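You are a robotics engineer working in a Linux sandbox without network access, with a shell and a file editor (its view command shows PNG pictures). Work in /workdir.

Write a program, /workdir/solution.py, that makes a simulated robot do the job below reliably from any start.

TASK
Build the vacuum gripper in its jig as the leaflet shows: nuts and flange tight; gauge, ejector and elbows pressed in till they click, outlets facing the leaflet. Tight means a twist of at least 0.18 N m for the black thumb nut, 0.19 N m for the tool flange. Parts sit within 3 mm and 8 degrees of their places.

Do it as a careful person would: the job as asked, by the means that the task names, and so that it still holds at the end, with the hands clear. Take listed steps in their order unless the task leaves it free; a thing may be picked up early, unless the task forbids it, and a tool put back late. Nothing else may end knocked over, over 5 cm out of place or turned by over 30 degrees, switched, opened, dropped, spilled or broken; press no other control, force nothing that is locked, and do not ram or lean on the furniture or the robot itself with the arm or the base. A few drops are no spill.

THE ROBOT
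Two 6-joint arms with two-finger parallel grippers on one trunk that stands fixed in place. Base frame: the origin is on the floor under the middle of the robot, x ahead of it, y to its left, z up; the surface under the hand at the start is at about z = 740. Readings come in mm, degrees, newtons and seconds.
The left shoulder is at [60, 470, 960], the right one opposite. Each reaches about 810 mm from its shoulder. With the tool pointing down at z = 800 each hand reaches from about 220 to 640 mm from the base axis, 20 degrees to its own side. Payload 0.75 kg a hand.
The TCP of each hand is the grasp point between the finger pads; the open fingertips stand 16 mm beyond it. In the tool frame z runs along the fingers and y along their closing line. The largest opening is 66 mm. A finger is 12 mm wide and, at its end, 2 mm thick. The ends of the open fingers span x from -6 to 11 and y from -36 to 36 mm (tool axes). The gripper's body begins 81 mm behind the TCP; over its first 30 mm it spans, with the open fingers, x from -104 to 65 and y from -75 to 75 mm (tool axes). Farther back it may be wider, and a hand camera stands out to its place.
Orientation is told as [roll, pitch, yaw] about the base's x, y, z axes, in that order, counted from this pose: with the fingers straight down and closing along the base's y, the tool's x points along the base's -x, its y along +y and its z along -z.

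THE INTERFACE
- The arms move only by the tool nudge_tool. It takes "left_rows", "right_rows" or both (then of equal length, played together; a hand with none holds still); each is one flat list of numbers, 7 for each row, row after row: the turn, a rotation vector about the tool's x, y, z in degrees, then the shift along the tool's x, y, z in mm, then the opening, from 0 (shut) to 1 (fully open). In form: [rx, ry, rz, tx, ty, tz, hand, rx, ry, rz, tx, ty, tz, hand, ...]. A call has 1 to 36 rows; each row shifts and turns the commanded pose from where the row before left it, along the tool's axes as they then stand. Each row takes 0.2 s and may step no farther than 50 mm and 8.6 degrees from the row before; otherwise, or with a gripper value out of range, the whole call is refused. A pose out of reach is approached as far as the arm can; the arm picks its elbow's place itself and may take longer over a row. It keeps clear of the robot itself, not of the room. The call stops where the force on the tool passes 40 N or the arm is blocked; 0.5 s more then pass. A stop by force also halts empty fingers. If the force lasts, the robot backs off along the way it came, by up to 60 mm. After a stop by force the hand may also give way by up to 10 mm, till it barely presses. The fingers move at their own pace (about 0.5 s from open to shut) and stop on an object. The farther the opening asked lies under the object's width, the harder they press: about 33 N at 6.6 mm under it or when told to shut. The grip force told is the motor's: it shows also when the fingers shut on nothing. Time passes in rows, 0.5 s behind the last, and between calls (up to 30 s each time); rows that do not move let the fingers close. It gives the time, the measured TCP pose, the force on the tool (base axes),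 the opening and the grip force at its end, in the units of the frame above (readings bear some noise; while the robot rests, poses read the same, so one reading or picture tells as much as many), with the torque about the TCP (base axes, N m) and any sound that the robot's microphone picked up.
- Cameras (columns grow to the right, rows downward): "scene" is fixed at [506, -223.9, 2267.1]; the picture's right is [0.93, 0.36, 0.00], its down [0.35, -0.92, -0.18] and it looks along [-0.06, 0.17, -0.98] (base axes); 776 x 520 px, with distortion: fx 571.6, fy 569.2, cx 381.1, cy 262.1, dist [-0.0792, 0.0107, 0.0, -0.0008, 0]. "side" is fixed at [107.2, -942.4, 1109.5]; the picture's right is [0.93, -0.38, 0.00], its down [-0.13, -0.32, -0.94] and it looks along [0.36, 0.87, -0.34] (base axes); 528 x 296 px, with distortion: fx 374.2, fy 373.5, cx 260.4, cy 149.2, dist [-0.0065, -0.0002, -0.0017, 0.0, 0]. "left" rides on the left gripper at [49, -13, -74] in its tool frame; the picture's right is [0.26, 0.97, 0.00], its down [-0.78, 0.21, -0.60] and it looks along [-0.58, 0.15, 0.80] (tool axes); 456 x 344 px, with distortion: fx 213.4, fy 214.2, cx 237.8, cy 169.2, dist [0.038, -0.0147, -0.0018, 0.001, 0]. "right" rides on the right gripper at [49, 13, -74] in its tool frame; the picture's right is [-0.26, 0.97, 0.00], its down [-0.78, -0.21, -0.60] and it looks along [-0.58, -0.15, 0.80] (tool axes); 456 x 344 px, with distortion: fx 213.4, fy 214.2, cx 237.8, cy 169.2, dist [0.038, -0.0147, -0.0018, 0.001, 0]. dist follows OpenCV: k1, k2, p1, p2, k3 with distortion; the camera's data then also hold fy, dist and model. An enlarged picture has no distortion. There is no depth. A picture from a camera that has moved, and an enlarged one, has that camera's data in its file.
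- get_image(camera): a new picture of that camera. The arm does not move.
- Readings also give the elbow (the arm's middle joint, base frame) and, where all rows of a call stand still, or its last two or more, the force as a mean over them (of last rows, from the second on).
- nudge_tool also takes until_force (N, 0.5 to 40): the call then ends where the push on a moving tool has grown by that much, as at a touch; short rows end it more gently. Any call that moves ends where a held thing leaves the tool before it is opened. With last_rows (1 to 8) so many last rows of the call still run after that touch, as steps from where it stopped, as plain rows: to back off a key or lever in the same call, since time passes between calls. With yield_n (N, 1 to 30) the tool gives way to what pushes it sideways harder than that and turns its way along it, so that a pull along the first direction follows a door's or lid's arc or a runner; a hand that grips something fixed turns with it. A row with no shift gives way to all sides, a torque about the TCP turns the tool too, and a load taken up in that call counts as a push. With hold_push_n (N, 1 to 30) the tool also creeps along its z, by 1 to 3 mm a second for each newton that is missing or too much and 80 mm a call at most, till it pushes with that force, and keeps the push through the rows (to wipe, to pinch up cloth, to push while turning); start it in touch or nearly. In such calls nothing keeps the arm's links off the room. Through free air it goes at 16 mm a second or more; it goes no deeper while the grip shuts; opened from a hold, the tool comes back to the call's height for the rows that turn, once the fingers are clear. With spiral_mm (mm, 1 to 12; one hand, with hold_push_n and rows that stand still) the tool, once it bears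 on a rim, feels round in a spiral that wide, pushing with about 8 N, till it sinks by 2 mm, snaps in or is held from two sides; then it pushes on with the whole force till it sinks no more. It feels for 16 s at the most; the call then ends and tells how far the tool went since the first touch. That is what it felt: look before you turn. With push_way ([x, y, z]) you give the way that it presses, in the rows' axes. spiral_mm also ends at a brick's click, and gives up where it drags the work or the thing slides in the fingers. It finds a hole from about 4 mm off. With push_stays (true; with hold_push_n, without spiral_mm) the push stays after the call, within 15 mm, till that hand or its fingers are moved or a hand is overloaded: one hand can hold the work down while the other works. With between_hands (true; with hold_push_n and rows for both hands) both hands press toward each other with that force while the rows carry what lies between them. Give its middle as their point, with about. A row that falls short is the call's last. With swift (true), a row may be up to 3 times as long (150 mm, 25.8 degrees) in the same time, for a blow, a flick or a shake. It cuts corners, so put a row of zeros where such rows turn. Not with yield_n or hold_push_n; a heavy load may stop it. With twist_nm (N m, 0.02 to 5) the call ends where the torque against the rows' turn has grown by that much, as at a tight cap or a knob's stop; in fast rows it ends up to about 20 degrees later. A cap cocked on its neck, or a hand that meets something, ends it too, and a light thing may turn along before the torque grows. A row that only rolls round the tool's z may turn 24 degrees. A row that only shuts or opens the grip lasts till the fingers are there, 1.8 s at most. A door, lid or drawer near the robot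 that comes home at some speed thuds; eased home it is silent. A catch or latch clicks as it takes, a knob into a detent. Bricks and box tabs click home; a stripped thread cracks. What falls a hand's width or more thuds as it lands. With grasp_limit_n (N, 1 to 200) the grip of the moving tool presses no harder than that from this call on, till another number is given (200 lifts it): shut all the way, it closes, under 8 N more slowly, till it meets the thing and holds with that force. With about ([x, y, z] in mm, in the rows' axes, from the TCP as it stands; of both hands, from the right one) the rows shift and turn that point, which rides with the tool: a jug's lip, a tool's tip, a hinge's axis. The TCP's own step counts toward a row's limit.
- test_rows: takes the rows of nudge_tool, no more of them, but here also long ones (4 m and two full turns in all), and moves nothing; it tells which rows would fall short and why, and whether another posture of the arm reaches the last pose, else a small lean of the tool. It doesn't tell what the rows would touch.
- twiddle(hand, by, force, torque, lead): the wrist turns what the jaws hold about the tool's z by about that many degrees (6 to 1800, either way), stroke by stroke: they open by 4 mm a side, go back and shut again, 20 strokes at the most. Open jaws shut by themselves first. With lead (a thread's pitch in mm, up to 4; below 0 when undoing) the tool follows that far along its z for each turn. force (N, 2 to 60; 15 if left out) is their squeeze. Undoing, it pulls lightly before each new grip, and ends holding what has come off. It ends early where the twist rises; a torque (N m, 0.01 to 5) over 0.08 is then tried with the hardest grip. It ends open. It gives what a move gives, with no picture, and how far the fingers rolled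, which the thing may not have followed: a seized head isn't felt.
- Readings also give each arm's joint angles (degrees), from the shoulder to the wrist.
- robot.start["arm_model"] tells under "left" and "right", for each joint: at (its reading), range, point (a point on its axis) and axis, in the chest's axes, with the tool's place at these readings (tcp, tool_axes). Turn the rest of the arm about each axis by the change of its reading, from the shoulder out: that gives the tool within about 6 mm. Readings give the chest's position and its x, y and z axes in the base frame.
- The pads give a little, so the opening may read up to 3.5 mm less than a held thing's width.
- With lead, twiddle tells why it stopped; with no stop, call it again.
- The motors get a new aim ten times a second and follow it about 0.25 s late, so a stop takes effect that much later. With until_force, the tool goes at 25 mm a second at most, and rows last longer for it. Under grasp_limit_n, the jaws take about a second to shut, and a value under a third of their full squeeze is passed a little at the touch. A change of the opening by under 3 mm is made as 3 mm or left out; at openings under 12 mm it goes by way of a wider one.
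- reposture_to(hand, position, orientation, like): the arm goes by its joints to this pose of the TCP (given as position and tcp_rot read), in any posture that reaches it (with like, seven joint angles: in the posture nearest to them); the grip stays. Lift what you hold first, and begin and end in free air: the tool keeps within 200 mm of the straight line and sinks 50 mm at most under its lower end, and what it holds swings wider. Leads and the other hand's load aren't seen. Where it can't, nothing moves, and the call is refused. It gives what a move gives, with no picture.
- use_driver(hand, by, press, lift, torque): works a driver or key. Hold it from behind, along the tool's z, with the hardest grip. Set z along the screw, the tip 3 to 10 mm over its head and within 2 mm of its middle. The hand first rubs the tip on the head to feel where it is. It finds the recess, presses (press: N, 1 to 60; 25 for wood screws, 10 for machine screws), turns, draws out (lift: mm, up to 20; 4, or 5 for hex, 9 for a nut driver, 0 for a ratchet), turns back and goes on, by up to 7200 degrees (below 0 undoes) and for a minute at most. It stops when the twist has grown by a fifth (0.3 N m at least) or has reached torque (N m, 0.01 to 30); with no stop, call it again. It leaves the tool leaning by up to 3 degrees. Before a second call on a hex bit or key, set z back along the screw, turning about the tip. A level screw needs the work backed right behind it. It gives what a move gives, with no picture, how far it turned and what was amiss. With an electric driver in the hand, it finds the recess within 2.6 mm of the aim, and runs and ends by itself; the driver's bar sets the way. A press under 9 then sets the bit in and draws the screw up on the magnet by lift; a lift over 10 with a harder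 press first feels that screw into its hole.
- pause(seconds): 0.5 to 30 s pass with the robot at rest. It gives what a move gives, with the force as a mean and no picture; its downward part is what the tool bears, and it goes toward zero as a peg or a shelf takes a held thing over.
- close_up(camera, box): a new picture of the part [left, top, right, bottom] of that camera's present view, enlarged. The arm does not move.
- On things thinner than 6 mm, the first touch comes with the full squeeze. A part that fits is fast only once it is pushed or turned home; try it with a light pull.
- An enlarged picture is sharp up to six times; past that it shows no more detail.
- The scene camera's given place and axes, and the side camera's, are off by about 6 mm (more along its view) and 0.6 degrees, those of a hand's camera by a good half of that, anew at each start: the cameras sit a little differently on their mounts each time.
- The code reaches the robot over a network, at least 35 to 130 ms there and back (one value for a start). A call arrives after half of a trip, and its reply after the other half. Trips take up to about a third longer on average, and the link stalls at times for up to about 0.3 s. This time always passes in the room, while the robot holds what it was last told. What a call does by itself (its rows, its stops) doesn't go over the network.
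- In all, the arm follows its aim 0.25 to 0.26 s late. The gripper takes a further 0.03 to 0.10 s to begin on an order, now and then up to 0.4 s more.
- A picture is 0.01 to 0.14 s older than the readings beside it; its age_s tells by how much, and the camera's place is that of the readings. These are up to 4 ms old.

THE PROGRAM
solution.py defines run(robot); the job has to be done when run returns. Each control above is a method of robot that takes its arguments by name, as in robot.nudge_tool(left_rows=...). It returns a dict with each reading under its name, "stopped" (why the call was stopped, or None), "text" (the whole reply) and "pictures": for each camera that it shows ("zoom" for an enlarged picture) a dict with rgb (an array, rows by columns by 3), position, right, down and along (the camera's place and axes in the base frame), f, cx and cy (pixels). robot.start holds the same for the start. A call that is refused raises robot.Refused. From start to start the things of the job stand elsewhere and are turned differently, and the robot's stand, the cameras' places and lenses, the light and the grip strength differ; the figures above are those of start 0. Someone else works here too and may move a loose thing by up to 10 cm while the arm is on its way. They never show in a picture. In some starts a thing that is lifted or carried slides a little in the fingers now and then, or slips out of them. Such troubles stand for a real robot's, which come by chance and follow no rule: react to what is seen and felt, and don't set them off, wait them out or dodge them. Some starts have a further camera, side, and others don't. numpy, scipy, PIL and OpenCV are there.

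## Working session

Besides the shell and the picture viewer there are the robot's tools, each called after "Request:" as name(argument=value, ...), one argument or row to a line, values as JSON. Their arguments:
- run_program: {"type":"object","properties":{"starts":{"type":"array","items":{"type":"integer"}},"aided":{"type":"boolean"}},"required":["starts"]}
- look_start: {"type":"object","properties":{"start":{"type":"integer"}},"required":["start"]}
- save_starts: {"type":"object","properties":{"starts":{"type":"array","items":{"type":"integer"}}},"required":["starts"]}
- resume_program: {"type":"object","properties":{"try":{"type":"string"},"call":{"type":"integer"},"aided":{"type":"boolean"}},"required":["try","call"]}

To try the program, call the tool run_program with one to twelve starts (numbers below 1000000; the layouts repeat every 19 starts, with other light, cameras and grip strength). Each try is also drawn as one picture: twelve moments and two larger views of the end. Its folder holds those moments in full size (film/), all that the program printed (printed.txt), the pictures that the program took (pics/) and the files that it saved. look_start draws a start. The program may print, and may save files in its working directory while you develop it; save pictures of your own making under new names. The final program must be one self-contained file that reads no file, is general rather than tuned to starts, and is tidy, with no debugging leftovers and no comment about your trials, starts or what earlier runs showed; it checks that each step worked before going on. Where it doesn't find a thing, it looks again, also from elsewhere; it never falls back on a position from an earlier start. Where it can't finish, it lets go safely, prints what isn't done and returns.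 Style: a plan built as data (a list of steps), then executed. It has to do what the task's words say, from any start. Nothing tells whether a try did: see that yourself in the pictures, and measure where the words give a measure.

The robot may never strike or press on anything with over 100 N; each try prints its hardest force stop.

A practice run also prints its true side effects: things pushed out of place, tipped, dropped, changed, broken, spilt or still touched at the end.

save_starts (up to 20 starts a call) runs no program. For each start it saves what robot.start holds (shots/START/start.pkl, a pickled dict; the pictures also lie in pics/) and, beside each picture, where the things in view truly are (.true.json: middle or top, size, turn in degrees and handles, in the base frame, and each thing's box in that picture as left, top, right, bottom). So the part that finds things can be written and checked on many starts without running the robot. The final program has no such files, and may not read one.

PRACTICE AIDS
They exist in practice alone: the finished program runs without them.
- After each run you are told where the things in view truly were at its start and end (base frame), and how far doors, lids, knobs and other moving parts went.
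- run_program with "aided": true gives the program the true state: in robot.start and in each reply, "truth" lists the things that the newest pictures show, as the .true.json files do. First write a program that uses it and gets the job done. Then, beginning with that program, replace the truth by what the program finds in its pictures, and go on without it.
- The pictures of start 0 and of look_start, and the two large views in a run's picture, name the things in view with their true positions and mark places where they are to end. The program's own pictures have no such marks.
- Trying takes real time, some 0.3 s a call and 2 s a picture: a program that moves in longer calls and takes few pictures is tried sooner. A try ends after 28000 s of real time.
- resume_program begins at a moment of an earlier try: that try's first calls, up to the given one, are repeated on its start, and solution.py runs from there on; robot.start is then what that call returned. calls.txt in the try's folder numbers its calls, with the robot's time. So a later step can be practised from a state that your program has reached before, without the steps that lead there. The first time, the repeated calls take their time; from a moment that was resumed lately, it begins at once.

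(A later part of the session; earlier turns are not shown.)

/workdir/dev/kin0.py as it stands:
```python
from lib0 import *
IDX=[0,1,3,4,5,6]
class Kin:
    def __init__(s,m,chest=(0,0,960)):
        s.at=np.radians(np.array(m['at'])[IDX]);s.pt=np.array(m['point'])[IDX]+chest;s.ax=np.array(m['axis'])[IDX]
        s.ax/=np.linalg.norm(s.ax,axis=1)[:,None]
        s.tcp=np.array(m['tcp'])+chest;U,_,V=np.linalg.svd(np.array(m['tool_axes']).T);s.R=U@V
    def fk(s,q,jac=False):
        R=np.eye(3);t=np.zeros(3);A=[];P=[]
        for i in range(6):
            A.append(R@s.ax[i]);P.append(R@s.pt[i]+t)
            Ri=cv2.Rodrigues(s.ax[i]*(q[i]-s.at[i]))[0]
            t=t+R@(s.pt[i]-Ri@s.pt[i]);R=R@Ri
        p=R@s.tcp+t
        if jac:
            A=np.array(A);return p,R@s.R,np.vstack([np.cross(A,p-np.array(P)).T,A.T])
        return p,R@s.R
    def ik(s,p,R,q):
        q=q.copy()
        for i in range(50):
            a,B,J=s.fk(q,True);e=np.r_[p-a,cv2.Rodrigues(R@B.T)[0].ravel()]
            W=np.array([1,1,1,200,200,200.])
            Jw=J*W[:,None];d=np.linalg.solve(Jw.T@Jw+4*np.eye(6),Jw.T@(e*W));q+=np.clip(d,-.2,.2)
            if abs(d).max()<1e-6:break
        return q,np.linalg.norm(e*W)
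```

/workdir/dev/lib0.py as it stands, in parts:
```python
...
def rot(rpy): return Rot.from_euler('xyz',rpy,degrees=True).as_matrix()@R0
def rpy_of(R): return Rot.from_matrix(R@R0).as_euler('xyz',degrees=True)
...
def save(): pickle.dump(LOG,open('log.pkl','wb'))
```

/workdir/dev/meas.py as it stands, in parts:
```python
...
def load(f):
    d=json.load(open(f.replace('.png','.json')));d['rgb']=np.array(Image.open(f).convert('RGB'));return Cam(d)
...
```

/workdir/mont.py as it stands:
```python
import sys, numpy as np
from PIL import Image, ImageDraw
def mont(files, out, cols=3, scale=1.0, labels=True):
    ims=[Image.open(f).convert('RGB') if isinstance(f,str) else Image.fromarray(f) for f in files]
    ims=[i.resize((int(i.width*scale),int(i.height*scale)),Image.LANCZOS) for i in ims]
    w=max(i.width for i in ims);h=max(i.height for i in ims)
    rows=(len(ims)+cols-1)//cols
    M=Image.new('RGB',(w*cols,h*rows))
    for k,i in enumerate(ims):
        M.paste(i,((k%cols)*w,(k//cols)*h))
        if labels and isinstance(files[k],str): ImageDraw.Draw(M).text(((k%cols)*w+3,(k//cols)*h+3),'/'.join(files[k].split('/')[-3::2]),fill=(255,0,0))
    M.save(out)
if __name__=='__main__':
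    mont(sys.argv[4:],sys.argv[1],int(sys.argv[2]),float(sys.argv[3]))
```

```bash
cd /workdir; head -30 runs/008_start0/printed.txt | cut -c1-140 | grep -v rebased | head -24; python3 - <<'EOF'
import sys; sys.path.insert(0,'/workdir/dev')
from kin0 import *
from PIL import Image, ImageDraw
np.set_printoptions(precision=2,suppress=True,linewidth=200)
st=pickle.load(open('shots/0/start.pkl','rb'))
L=pickle.load(open('runs/008_start0/log.pkl','rb'))
h='right';k=Kin(st['arm_model'][h]);G=[e for e in L if e[0]=='go' and e[1]==h][9:9+1+72+16]
Q=[];C=[];Pm=[];Pc=[]
for e in G:
    r=e[4];q=np.radians(np.array(r[h+'_joint angles'])[IDX]);pr=np.array(r[h+'_position']);Rr=rot(r[h+'_tcp_rot'])
    q2,_=k.ik(pr,Rr,q);qc,res=k.ik(e[2],e[3],q);Q.append((q2*2+q)/3);C.append(qc);Pm.append(np.r_[pr,r[h+'_tcp_rot']]);Pc.append(np.r_[e[2],rpy_of(e[3])])
Q=np.degrees(Q);C=np.degrees(C);Pm=np.array(Pm);Pc=np.array(Pc)
im=Image.new('RGB',(1400,900),'white');d=ImageDraw.Draw(im)
for col,(A,B,sc) in enumerate(((Q,C,[30]*6),(Pm,Pc,[5,5,5,30,30,30]))):
  for j in range(6):
    m=B[0,j];y0=75+150*j;d.line([(col*700,y0),(col*700+690,y0)],fill='gray');d.text((col*700,y0-70),'%d scale %g px'%(j,sc[j]),fill='black')
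    for X,c in ((B,'blue'),(A,'red')): d.line([(col*700+10+7.5*i,y0-(v-m)*sc[j]) for i,v in enumerate(X[:,j])],fill=c)
im.save('/tmp/m.png')
EOF
```

```text
[418.9, -118.9, 857.7] [0.4, 0.2, 39.8] [0.5, 1.0, -1.0]
[419.0, -118.9, 857.8] [0.5, 0.2, 39.8] [0.5, 1.2, -0.4]
[419.0, -118.9, 857.8] [0.5, 0.2, 39.8] [0.2, 0.2, 0.4]
right cmd [ 430. -300.  790.] [ 0.  0. 25.] err [0.4 3.5 4.5] [ 0.7 -0.8  0.1] F [2.1, 0.4, 1.7] [0.0, 0.06, 0.07] w 0.0 None []
right cmd [ 430. -300.  788.] [ 0.  0. 25.] err [0.2 3.8 4.1] [ 0.7 -0.7  0.1] F [0.2, -0.6, 3.0] [-0.02, 0.14, 0.05] w 0.0 None []
right cmd [ 430. -300.  786.] [ 0.  0. 25.] err [0.9 4.  4.5] [ 0.7 -0.9  0.1] F [1.0, -0.4, 3.1] [-0.04, 0.1, 0.0] w 0.0 None []
right cmd [ 430. -300.  784.] [ 0.  0. 25.] err [-0.1  3.7  3.2] [ 0.7 -0.6  0.1] F [-1.9, -0.8, 2.3] [-0.04, 0.09, 0.02] w 0.0 None []
right cmd [ 430. -300.  782.] [ 0.  0. 25.] err [-0.3  3.3  2.7] [ 0.7 -0.5  0.1] F [-2.4, -0.8, 3.3] [-0.03, 0.07, -0.01] w 0.0 None []
right cmd [ 430. -300.  780.] [ 0.  0. 25.] err [-0.1  3.7  3.8] [ 0.6 -0.5  0.1] F [-0.4, -1.4, 2.7] [-0.06, 0.07, 0.03] w 0.0 None []
right cmd [ 430. -300.  778.] [ 0.  0. 25.] err [0.7 3.9 4.3] [ 0.6 -0.7  0.1] F [1.6, -0.4, 2.4] [-0.05, 0.07, 0.01] w 0.0 None []
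right cmd [ 430. -300.  776.] [ 0.  0. 25.] err [1.  4.  3.9] [ 0.6 -0.8  0.1] F [1.2, 0.1, 1.9] [-0.04, 0.1, 0.04] w 0.0 None []
right cmd [ 430. -300.  774.] [ 0.  0. 25.] err [0.2 3.6 3. ] [ 0.6 -0.5  0.1] F [-0.8, -1.1, 2.8] [-0.04, 0.13, 0.01] w 0.0 None []
right cmd [ 430. -300.  772.] [ 0.  0. 25.] err [0.2 3.7 3.1] [ 0.6 -0.5  0.1] F [-1.2, -0.8, 3.1] [-0.04, 0.15, 0.01] w 0.0 None []
right cmd [ 430. -300.  770.] [ 0.  0. 25.] err [0.2 3.5 4.2] [ 0.6 -0.5  0.1] F [-1.6, 0.1, 3.3] [-0.06, 0.1, 0.03] w 0.0 None []
right cmd [ 430. -300.  768.] [ 0.  0. 25.] err [0.2 3.7 4. ] [ 0.6 -0.5  0.1] F [-0.7, -0.7, 3.0] [0.01, 0.12, -0.01] w 0.0 None []
right cmd [ 430. -300.  766.] [ 0.  0. 25.] err [0.3 3.7 5.8] [ 0.6 -0.5  0.1] F [-3.2, -1.2, 6.9] [-0.06, 0.14, -0.05] w 0.0 None []
right cmd [ 430. -300.  764.] [ 0.  0. 25.] err [0.4 3.7 7.8] [ 0.6 -0.5  0.1] F [-4.1, -2.8, 11.2] [-0.05, 0.23, -0.05] w 0.0 None []
right cmd [ 430. -300.  762.] [ 0.  0. 25.] err [0.5 3.7 9.7] [ 0.6 -0.6  0.1] F [-5.8, -2.9, 14.9] [-0.12, 0.28, 0.01] w 0.0 None []
right cmd [ 430. -300.  760.] [ 0.  0. 25.] err [ 0.9  3.9 11.5] [ 0.6 -0.7  0.1] F [-4.3, -2.2, 19.1] [-0.21, 0.37, 0.01] w 0.0 None []
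right cmd [ 430. -300.  758.] [ 0.  0. 25.] err [ 1.1  4.  13.5] [ 0.6 -0.8  0.1] F [-8.7, -4.1, 22.5] [-0.26, 0.45, 0.06] w 0.0 None []
right cmd [ 430. -300.  756.] [ 0.  0. 25.] err [ 1.4  4.1 15.4] [ 0.6 -0.8  0.1] F [-9.1, -5.0, 27.4] [-0.23, 0.53, 0.06] w 0.0 None []
right cmd [ 430. -300.  800.] [ 0.  0. 25.] err [ -7.   -1.1 -23.7] [0.2 2.  0.2] F [-0.8, 0.7, -4.6] [0.1, -0.02, 0.06] w 0.0 None []
right cmd [ 430. -300.  760.] [ 0.  0. 25.] err [-3.1 -0.1 16.8] [0.  0.9 0. ] F [-0.7, -0.7, 0.6] [0.04, -0.1, 0.02] w 0.0 stopped in row 4
[426.9, -300.1, 776.8] 110.3
```

View /tmp/m.png

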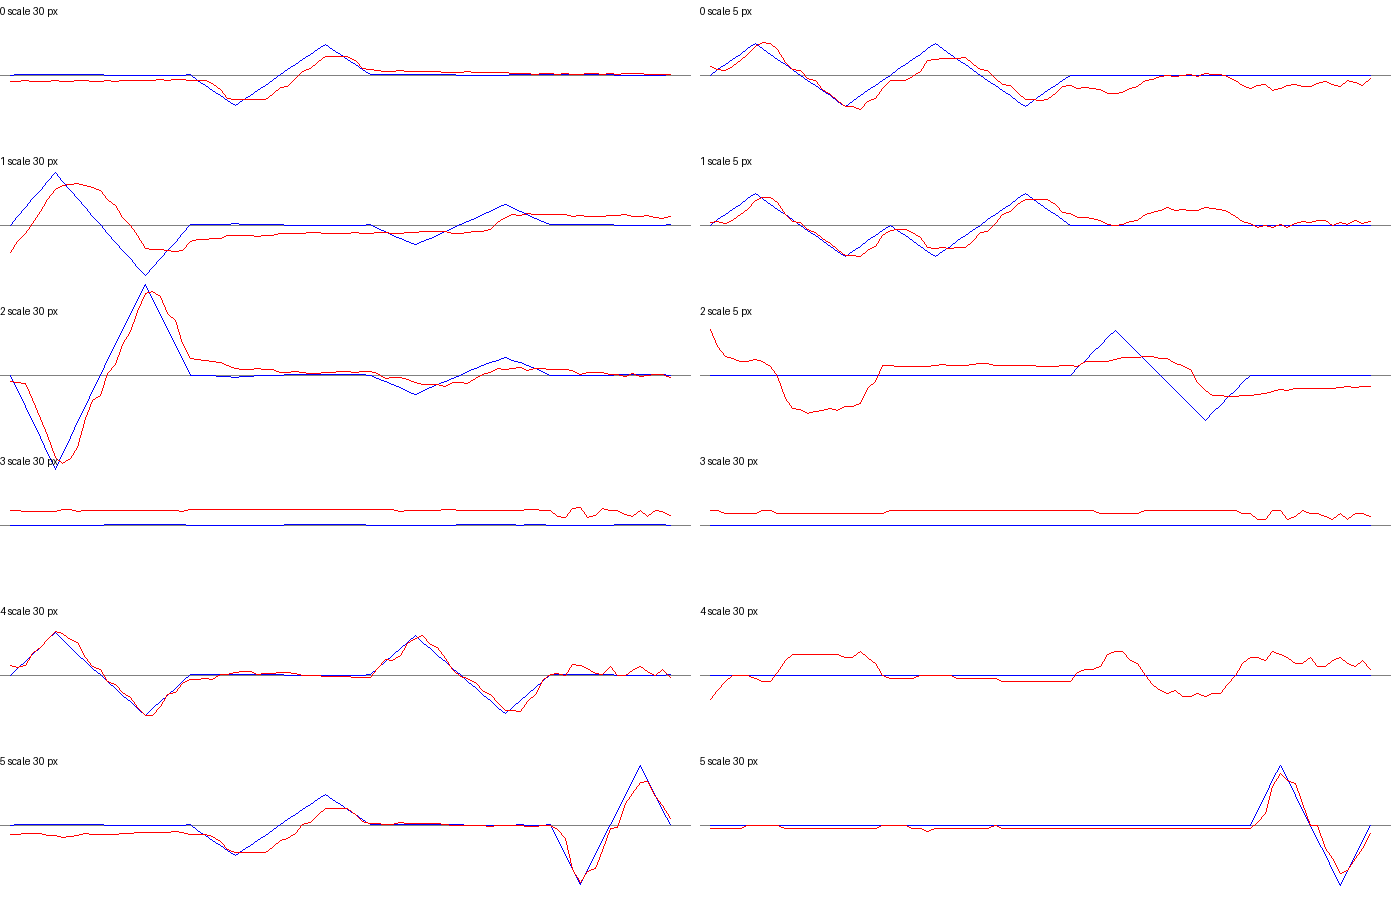

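```bash
cd /workdir; ls -la . dev runs
```

```text
.:
total 40
drwxr-xr-x  7 agent agent 4096 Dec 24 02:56 .
drwxr-xr-x 22 root  root  4096 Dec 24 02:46 ..
drwxr-xr-x  3 agent agent 4096 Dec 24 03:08 dev
-rw-r--r--  1 agent agent  771 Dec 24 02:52 mont.py
drwxr-xr-x  2 agent agent 4096 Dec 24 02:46 pics
drwxr-xr-x 26 agent agent 4096 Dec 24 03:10 runs
drwxr-xr-x 21 agent agent 4096 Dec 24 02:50 shots
-rw-r--r--  1 agent agent 1754 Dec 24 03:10 solution.py
drwxr-xr-x  3 agent agent 4096 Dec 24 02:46 start0

dev:
total 48
drwxr-xr-x 3 agent agent 4096 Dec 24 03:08 .
drwxr-xr-x 7 agent agent 4096 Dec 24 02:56 ..
drwxr-xr-x 2 agent agent 4096 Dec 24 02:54 __pycache__
-rw-r--r-- 1 agent agent 1522 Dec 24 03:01 cal1.py
-rw-r--r-- 1 agent agent 1460 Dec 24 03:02 cal2.py
-rw-r--r-- 1 agent agent 1758 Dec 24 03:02 cal3.py
-rw-r--r-- 1 agent agent 4633 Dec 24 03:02 edge0.py
-rw-r--r-- 1 agent agent 1109 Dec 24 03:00 kin0.py
-rw-r--r-- 1 agent agent 2935 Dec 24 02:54 lib0.py
-rw-r--r-- 1 agent agent 1661 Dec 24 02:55 meas.py
-rw-r--r-- 1 agent agent 1245 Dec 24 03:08 mos.py

runs:
total 104
drwxr-xr-x 26 agent agent 4096 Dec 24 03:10 .
drwxr-xr-x  7 agent agent 4096 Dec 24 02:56 ..
drwxr-xr-x  4 agent agent 4096 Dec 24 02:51 002_start0
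drwxr-xr-x  4 agent agent 4096 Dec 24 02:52 003_start0
drwxr-xr-x  4 agent agent 4096 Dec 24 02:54 004_start0
drwxr-xr-x  4 agent agent 4096 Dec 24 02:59 005_start0
drwxr-xr-x  4 agent agent 4096 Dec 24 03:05 006_start19
drwxr-xr-x  4 agent agent 4096 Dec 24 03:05 006_start20
drwxr-xr-x  4 agent agent 4096 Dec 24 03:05 006_start21
drwxr-xr-x  4 agent agent 4096 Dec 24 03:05 006_start22
drwxr-xr-x  4 agent agent 4096 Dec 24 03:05 006_start23
drwxr-xr-x  4 agent agent 4096 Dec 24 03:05 006_start24
drwxr-xr-x  4 agent agent 4096 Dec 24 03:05 006_start25
drwxr-xr-x  4 agent agent 4096 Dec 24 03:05 006_start26
drwxr-xr-x  4 agent agent 4096 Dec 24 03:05 006_start27
drwxr-xr-x  4 agent agent 4096 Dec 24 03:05 006_start28
drwxr-xr-x  4 agent agent 4096 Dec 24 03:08 007_start29
drwxr-xr-x  4 agent agent 4096 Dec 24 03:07 007_start30
drwxr-xr-x  4 agent agent 4096 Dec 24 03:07 007_start31
drwxr-xr-x  4 agent agent 4096 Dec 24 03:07 007_start32
drwxr-xr-x  4 agent agent 4096 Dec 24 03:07 007_start33
drwxr-xr-x  4 agent agent 4096 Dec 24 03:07 007_start34
drwxr-xr-x  4 agent agent 4096 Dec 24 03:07 007_start35
drwxr-xr-x  4 agent agent 4096 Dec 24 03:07 007_start36
drwxr-xr-x  4 agent agent 4096 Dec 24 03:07 007_start37
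drwxr-xr-x  4 agent agent 4096 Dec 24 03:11 008_start0
```

```bash
cd /workdir; cat dev/lib0.py; echo -----; cat dev/kin0.py; echo -----; cat dev/edge0.py; echo ----; cat solution.py; ls runs/008_start0/pics
```

```text
import numpy as np, cv2, pickle, time
from scipy.spatial.transform import Rotation as Rot
R0=np.diag([-1.,1,-1])
def rot(rpy): return Rot.from_euler('xyz',rpy,degrees=True).as_matrix()@R0
def rpy_of(R): return Rot.from_matrix(R@R0).as_euler('xyz',degrees=True)
class Cam:
    def __init__(s,d):
        s.d=d;s.rgb=d.get('rgb');s.p=np.array(d['position'],float)
        R=np.array([d['right'],d['down'],d['along']],float).T
        U,_,V=np.linalg.svd(R);s.R=U@V
        s.K=np.array([[d['f'],0,d['cx']],[0,d.get('fy',d['f']),d['cy']],[0,0,1.]])
        s.dist=np.array(d.get('dist',[0]*5),float)
    def proj(s,P):
        P=np.atleast_2d(np.asarray(P,float));Q=(P-s.p)@s.R
        return cv2.projectPoints(Q,np.zeros(3),np.zeros(3),s.K,s.dist)[0][:,0]
    def ray(s,uv):
        n=cv2.undistortPoints(np.asarray(uv,float).reshape(-1,1,2),s.K,s.dist)[:,0]
        return np.c_[n,np.ones(len(n))]@s.R.T
    def plane(s,uv,z):
        d=s.ray(uv);return s.p+d*((z-s.p[2])/d[:,2])[:,None]
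LOG=[]
class Arm:
    def __init__(s,robot,h):
        s.r=robot;s.h=h;s.last=robot.start
        s.p=np.array(s.last[h+'_position']);s.R=rot(s.last[h+'_tcp_rot']);s.g=1
    def rows(s,p,R,step=30):
        rv=Rot.from_matrix(s.R.T@R).as_rotvec()
        n=max(1,int(np.ceil(max(np.linalg.norm(p-s.p)/step,np.degrees(np.linalg.norm(rv))/8))))
        rows=[];Rc=s.R.copy();d=(p-s.p)/n
        for i in range(n):
            rows+=list(np.degrees(rv/n))+list(Rc.T@d)+[s.g]
            Rc=Rc@Rot.from_rotvec(rv/n).as_matrix()
        return [float(x) for x in rows]
    def go(s,p,rpy,g=None,step=30,quiet=False,**kw):
        p=np.array(p,float);R=rot(rpy) if np.ndim(rpy)==1 else rpy
        if g is not None:s.g=g
        r=s.r.nudge_tool(**{s.h+'_rows':s.rows(p,R,step)},**kw)
        s.p=p;s.R=R;s.last=r
        extra=[l for l in r['text'].split('\n') if not l.startswith(('left','right','chest','t:'))]
        if not quiet: print(s.h,'cmd',np.round(p,1),np.round(rpy_of(R),1),'err',np.round(np.array(r[s.h+'_position'])-p,1),np.round(np.array(r[s.h+'_tcp_rot'])-rpy_of(R),1),'F',r[s.h+'_force'],r[s.h+'_moment'],'w',r[s.h+'_width'],r['stopped'],extra)
        LOG.append(('go',s.h,p,R,{k:v for k,v in r.items() if k!='pictures'}))
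        if np.linalg.norm(np.array(r[s.h+'_position'])-p)>15:
            s.p=np.array(r[s.h+'_position']);s.R=rot(r[s.h+'_tcp_rot']);print('  rebased')
        return r
    def pic(s):
        r=s.r.get_image(camera=s.h);d=r['pictures'][s.h]
        LOG.append(('pic',s.h,d,{k:v for k,v in s.last.items() if k!='pictures'}))
        return Cam(d)
def zoom(robot,name,cam,P,mag):
    h,w=cam.rgb.shape[:2];u,v=cam.proj(P)[0];a,b=w/mag/2,h/mag/2
    u=np.clip(u,a,w-a);v=np.clip(v,b,h-b)
    r=robot.close_up(camera=name,box=[float(u-a),float(v-b),float(u+a),float(v+b)])
    LOG.append(('zoom',name,r['pictures']['zoom']))
    return Cam(r['pictures']['zoom'])
def save(): pickle.dump(LOG,open('log.pkl','wb'))
-----
from lib0 import *
IDX=[0,1,3,4,5,6]
class Kin:
    def __init__(s,m,chest=(0,0,960)):
        s.at=np.radians(np.array(m['at'])[IDX]);s.pt=np.array(m['point'])[IDX]+chest;s.ax=np.array(m['axis'])[IDX]
        s.ax/=np.linalg.norm(s.ax,axis=1)[:,None]
        s.tcp=np.array(m['tcp'])+chest;U,_,V=np.linalg.svd(np.array(m['tool_axes']).T);s.R=U@V
    def fk(s,q,jac=False):
        R=np.eye(3);t=np.zeros(3);A=[];P=[]
        for i in range(6):
            A.append(R@s.ax[i]);P.append(R@s.pt[i]+t)
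            Ri=cv2.Rodrigues(s.ax[i]*(q[i]-s.at[i]))[0]
            t=t+R@(s.pt[i]-Ri@s.pt[i]);R=R@Ri
        p=R@s.tcp+t
        if jac:
            A=np.array(A);return p,R@s.R,np.vstack([np.cross(A,p-np.array(P)).T,A.T])
        return p,R@s.R
    def ik(s,p,R,q):
        q=q.copy()
        for i in range(50):
            a,B,J=s.fk(q,True);e=np.r_[p-a,cv2.Rodrigues(R@B.T)[0].ravel()]
            W=np.array([1,1,1,200,200,200.])
            Jw=J*W[:,None];d=np.linalg.solve(Jw.T@Jw+4*np.eye(6),Jw.T@(e*W));q+=np.clip(d,-.2,.2)
            if abs(d).max()<1e-6:break
        return q,np.linalg.norm(e*W)
-----
from meas import *
from scipy.optimize import least_squares
def seg(a,b,inward,pol,step=4):
    a,b=np.array(a,float),np.array(b,float);n=max(2,int(np.linalg.norm(b-a)/step)) if step>0 else -step;t=(np.arange(n)+.5)/n
    return np.c_[a+t[:,None]*(b-a),np.tile((b-a)/np.linalg.norm(b-a),(n,1)),np.tile(np.array(inward,float),(n,1)),np.full(n,pol)]
def circ(c,r,pol,n=16,a0=0,a1=2*np.pi):
    a=a0+(np.arange(n)+.5)/n*(a1-a0);d=np.c_[np.cos(a),np.sin(a),0*a]
    return np.c_[np.array(c)+r*d,np.c_[-d[:,1],d[:,0],0*a],-d,np.full(n,pol)]
def rectE(x0,x1,y0,y1,z,pol,step=4):
    return np.vstack([seg([x0,y0,z],[x1,y0,z],[0,1,0],pol,step),seg([x0,y1,z],[x1,y1,z],[0,-1,0],pol,step),seg([x0,y0,z],[x0,y1,z],[1,0,0],pol,step),seg([x1,y0,z],[x1,y1,z],[-1,0,0],pol,step)])
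def xf(E,R,t): return np.c_[E[:,:3]@R.T+t,E[:,3:6]@R.T,E[:,6:9]@R.T,E[:,9:]]
def Rz(a): return Rot.from_euler('z',a,degrees=True).as_matrix()
def hit_box(P,C,lo,hi):
    d=C-P
    with np.errstate(all='ignore'):
        t0=(lo-P)/d;t1=(hi-P)/d
    a=np.minimum(t0,t1).max(1);b=np.maximum(t0,t1).min(1)
    return (b>np.maximum(a,0))&(a<1)
def bar_edges():
    return np.vstack([circ([u,0,20],5.55 if abs(u) in(45,135) else 5.15,-1,12) for u in (-177,-135,-90,-45,0,45,90,135,177)]+[rectE(-195,195,-20,20,20,1,8)])
def jig_edges(C,g=(34,25.0,31.5,16,14,25.2)):
    zt,w0,w1,wl,zr,ro=g
    E=[];B=[]
    for u in (-135,-45,45,135):
        for s in (-1,1):
            a,b=sorted((u+s*w0,u+s*w1))
            E+=[seg([a,-wl,zt],[b,-wl,zt],[0,1,0],1,-3),seg([a,wl,zt],[b,wl,zt],[0,-1,0],1,-3),seg([u+s*w1,-wl,zt],[u+s*w1,wl,zt],[-s,0,0],1,-8)]
            a,b=sorted((u+s*22.5,u+s*31.3));B.append((np.array([a,-15.8,0]),np.array([b,15.8,33.5])))
            E+=[circ([u,0,zr],ro,1,8,s*np.pi/2-.8,s*np.pi/2+.8)]
    E=np.vstack(E);vis=np.ones(len(E),bool)
    for lo,hi in B: vis&=~hit_box(E[:,:3],C,lo,hi)
    return E,vis
def prep(c):
    g=cv2.cvtColor(c.rgb,cv2.COLOR_RGB2GRAY).astype(np.float32);c.g=cv2.GaussianBlur(g,(0,0),.6)
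def proj(c,P):
    Q=(P-c.p)@c.R;z=np.maximum(Q[:,2],1);x=Q[:,0]/z;y=Q[:,1]/z;r=x*x+y*y;k=c.dist
    r=np.minimum(r,2.5)
    f=1+k[0]*r+k[1]*r*r
    return np.c_[c.K[0,0]*(x*f+2*k[2]*x*y+k[3]*(r+2*x*x))+c.K[0,2],c.K[1,1]*(y*f+k[2]*(r+2*y*y)+2*k[3]*x*y)+c.K[1,2]]
def normals(c,E):
    uv=proj(c,E[:,:3]);t=proj(c,E[:,:3]+.1*E[:,3:6])-uv;i=proj(c,E[:,:3]+.1*E[:,6:9])-uv
    n=np.c_[-t[:,1],t[:,0]];n/=np.linalg.norm(n,axis=1)[:,None]+1e-9
    return uv,n*np.sign((n*i).sum(1))[:,None]*E[:,9:10]
def inview(c,uv,m=3):
    h,w=c.g.shape;ok=(uv[:,0]>m)&(uv[:,0]<w-m)&(uv[:,1]>m)&(uv[:,1]<h-m)
    if getattr(c,'mask',None) is not None:
        ok&=~c.mask[np.clip(uv[:,1].astype(int),0,h-1),np.clip(uv[:,0].astype(int),0,w-1)]
    return ok
def match(c,E,L):
    uv,n=normals(c,E);s=np.arange(-L-1,L+1.01,.5)
    X=(uv[:,None]+s[None,:,None]*n[:,None]).astype(np.float32)
    pr=cv2.remap(c.g,X[...,0],X[...,1],cv2.INTER_LINEAR,borderMode=cv2.BORDER_REPLICATE)
    g=pr[:,2:]-pr[:,:-2];s=s[1:-1]
    pk=(g[:,1:-1]>=g[:,2:])&(g[:,1:-1]>g[:,:-2])
    sc=np.where(pk,np.minimum(g[:,1:-1],30)*np.exp(-(s[1:-1]/L)**2),0);k=sc.argmax(1)+1;i=np.arange(len(k))
    a,b,d=g[i,k-1],g[i,k],g[i,k+1];off=s[k]+.5*np.clip(.5*(a-d)/(a-2*b+d-1e-6),-1,1)
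    ok=inview(c,uv)&(b>5)&(sc.max(1)>0)
    return uv+off[:,None]*n,n,ok
def coarse(c,E,L):
    uv,n=normals(c,E);g=cv2.GaussianBlur(c.g,(0,0),1.5);gx=cv2.Sobel(g,-1,1,0)/8;gy=cv2.Sobel(g,-1,0,1)/8
    m=np.hypot(gx,gy)+6;gx/=m;gy/=m
    if getattr(c,'mask',None) is not None: gx[c.mask]=0;gy[c.mask]=0
    best=(-1,None);h,w=g.shape;ok=(uv[:,0]>-L)&(uv[:,0]<w+L)&(uv[:,1]>-L)&(uv[:,1]<h+L);uv=uv[ok];n=n[ok]
    gx=np.pad(gx,2*L+2);gy=np.pad(gy,2*L+2);S=np.zeros((2*L+1,2*L+1))
    for (u,v),(a,b) in zip(np.round(uv).astype(int)+L+2,n): S+=a*gx[v:v+2*L+1,u:u+2*L+1]+b*gy[v:v+2*L+1,u:u+2*L+1]
    j,i=np.unravel_index(S.argmax(),S.shape);return S.max(),np.array([i-L,j-L])
import copy
def moved(c,x):
    d=copy.copy(c);d.p=c.p+x[:3];d.R=Rot.from_rotvec(x[3:]/200).as_matrix()@c.R;return d
def fitcam(c,fn,Ls=(8,6,4,3,2,2)):
    for L in Ls:
        E=fn(c);t,n,ok=match(c,E,L);E,t,n=E[ok],t[ok],n[ok]
        r=least_squares(lambda x:np.r_[((proj(moved(c,x),E[:,:3])-t)*n).sum(1),x*.01],np.zeros(6),loss='cauchy',f_scale=L/5)
        c=moved(c,r.x)
    res=r.fun[:-6];return c,(abs(res)<.7).sum(),np.median(abs(res)),inview(c,proj(c,fn(c)[:,:3])).sum()
def draw(c,E,k=2):
    im=cv2.resize(c.rgb,None,fx=k,fy=k,interpolation=cv2.INTER_CUBIC)
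    for u,v in proj(c,E[:,:3]):
        if abs(u)+abs(v)<5000: cv2.circle(im,(int(round((u+.5)*k-.5)),int(round((v+.5)*k-.5))),1,(255,0,0),-1)
    return im
----
import sys; sys.path.insert(0,'/workdir/dev')
from lib0 import *
def run(robot):
    L=Arm(robot,'left');R=Arm(robot,'right')
    sd=Cam(robot.start['pictures']['side'])
    L.go([300,450,1020],[0,0,0],quiet=True)
    # gripper seen from the side camera
    for yaw,g in ((-20,1),(70,1),(70,0),(70,.4)):
        R.go([300,-450,900],[0,0,yaw],g=g,quiet=True);R.go(R.p,R.R,quiet=True);zoom(robot,'side',sd,[300,-450,960],2);zoom(robot,'side',sd,[300,-450,915],5);R.pic()
    R.go([420,-120,900],[0,0,40],g=1,quiet=True)
    P=np.array([420,-120,860.]);R.go(P,[0,0,40],quiet=True)
    for ax in ([.7,.7,0],[.7,-.7,0],[0,0,1]):
        for k in list(range(1,7))+list(range(5,-7,-1))+list(range(-5,1)):
            R.go(P+np.array(ax)*k*1.5,[0,0,40],quiet=True)
    for k in list(range(1,5))+list(range(3,-5,-1))+list(range(-3,1)):
        R.go(P,[0,0,40+.5*k],quiet=True)
    for i in range(3):
        r=robot.pause(seconds=1);print(r['right_position'],r['right_tcp_rot'],r['right_force'])
    # press on the holder
    R.go([430,-300,860],[0,0,25],g=0,quiet=True);R.go([430,-300,790],[0,0,25])
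    for z in range(788,755,-2): 
        r=R.go([430,-300,z],[0,0,25])
        if r['stopped']:break
    R.go([430,-300,800],[0,0,25])
    for f in (3,8):
        r=R.go([430,-300,760],[0,0,25],step=4,until_force=f);print(r['right_position'],r['t'])
        r=robot.nudge_tool(right_rows=[0,0,0,0,0,-30,0]);print(r['right_position'],r['t'])
        R.p=np.array(r['right_position']);R.go([430,-300,800],[0,0,25])
    r=robot.nudge_tool(right_rows=[0,0,0,0,0,0,0]*20,hold_push_n=8);print(r['text'])
    r=robot.nudge_tool(right_rows=[0,0,0,0,0,-30,0]);print(r['right_position'],r['t'])
    print(robot.test_rows(right_rows=[0,0,0,-400,0,0,0])['text'])
    save()
000_left.json
000_left.png
000_right.json
000_right.png
000_scene.json
000_scene.png
000_side.json
000_side.png
005_zoom.json
005_zoom.png
006_zoom.json
006_zoom.png
007_right.json
007_right.png
010_zoom.json
010_zoom.png
011_zoom.json
011_zoom.png
012_right.json
012_right.png
016_zoom.json
016_zoom.png
017_zoom.json
017_zoom.png
018_right.json
018_right.png
021_zoom.json
021_zoom.png
022_zoom.json
022_zoom.png
023_right.json
023_right.png
```

```bash
cd /workdir/runs/008_start0/pics; python3 /workdir/mont.py /tmp/m.png 2 1.3 005_zoom.png 006_zoom.png 010_zoom.png 011_zoom.png 016_zoom.png 017_zoom.png; python3 /workdir/mont.py /tmp/m2.png 2 1.6 007_right.png 012_right.png 018_right.png 023_right.png; cat /workdir/dev/meas.py
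```

```text
import sys; sys.path.insert(0,'/workdir/dev')
from lib0 import *
import json
from PIL import Image
def load(f):
    d=json.load(open(f.replace('.png','.json')));d['rgb']=np.array(Image.open(f).convert('RGB'));return Cam(d)
def rect(c,O,U,V,ur,vr,res,grid=10):
    O,U,V=map(lambda a:np.array(a,float),(O,U,V))
    us=np.arange(ur[0],ur[1],res);vs=np.arange(vr[1],vr[0],-res)
    P=O+us[None,:,None]*U+vs[:,None,None]*V
    uv=c.proj(P.reshape(-1,3)).reshape(len(vs),len(us),2).astype(np.float32)
    im=cv2.remap(c.rgb,uv[...,0],uv[...,1],cv2.INTER_CUBIC)
    if grid:
        ov=im.copy()
        for u in np.arange(np.ceil(ur[0]/grid)*grid,ur[1],grid):
            x=int(round((u-ur[0])/res));cv2.line(ov,(x,0),(x,im.shape[0]),(255,0,0),1);cv2.putText(im,'%g'%u,(x+2,10),0,.35,(255,0,0));cv2.putText(ov,'%g'%u,(x+2,10),0,.35,(255,0,0))
        for v in np.arange(np.ceil(vr[0]/grid)*grid,vr[1],grid):
            y=int(round((vr[1]-v)/res));cv2.line(ov,(0,y),(im.shape[1],y),(255,0,0),1);cv2.putText(im,'%g'%v,(1,y-2),0,.35,(255,0,0));cv2.putText(ov,'%g'%v,(1,y-2),0,.35,(255,0,0))
        im=cv2.addWeighted(im,.7,ov,.3,0)
    return im
def blobs(c,z,dark=True,thr=110,amin=100,amax=3000):
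    g=cv2.cvtColor(c.rgb,cv2.COLOR_RGB2GRAY)
    m=(g<thr) if dark else (g>thr)
    n,l,st,ce=cv2.connectedComponentsWithStats(m.astype(np.uint8))
    out=[]
    for i in range(1,n):
        if amin<st[i,4]<amax and .7<st[i,2]/st[i,3]<1.4 and st[i,4]>.6*st[i,2]*st[i,3]:
            P=c.plane([ce[i],ce[i]+[1,0],ce[i]+[0,1]],z);a=np.linalg.norm(np.cross(P[1]-P[0],P[2]-P[0]))
            out.append((P[0,0],P[0,1],2*np.sqrt(st[i,4]*a/np.pi)))
    return np.array(out)
```

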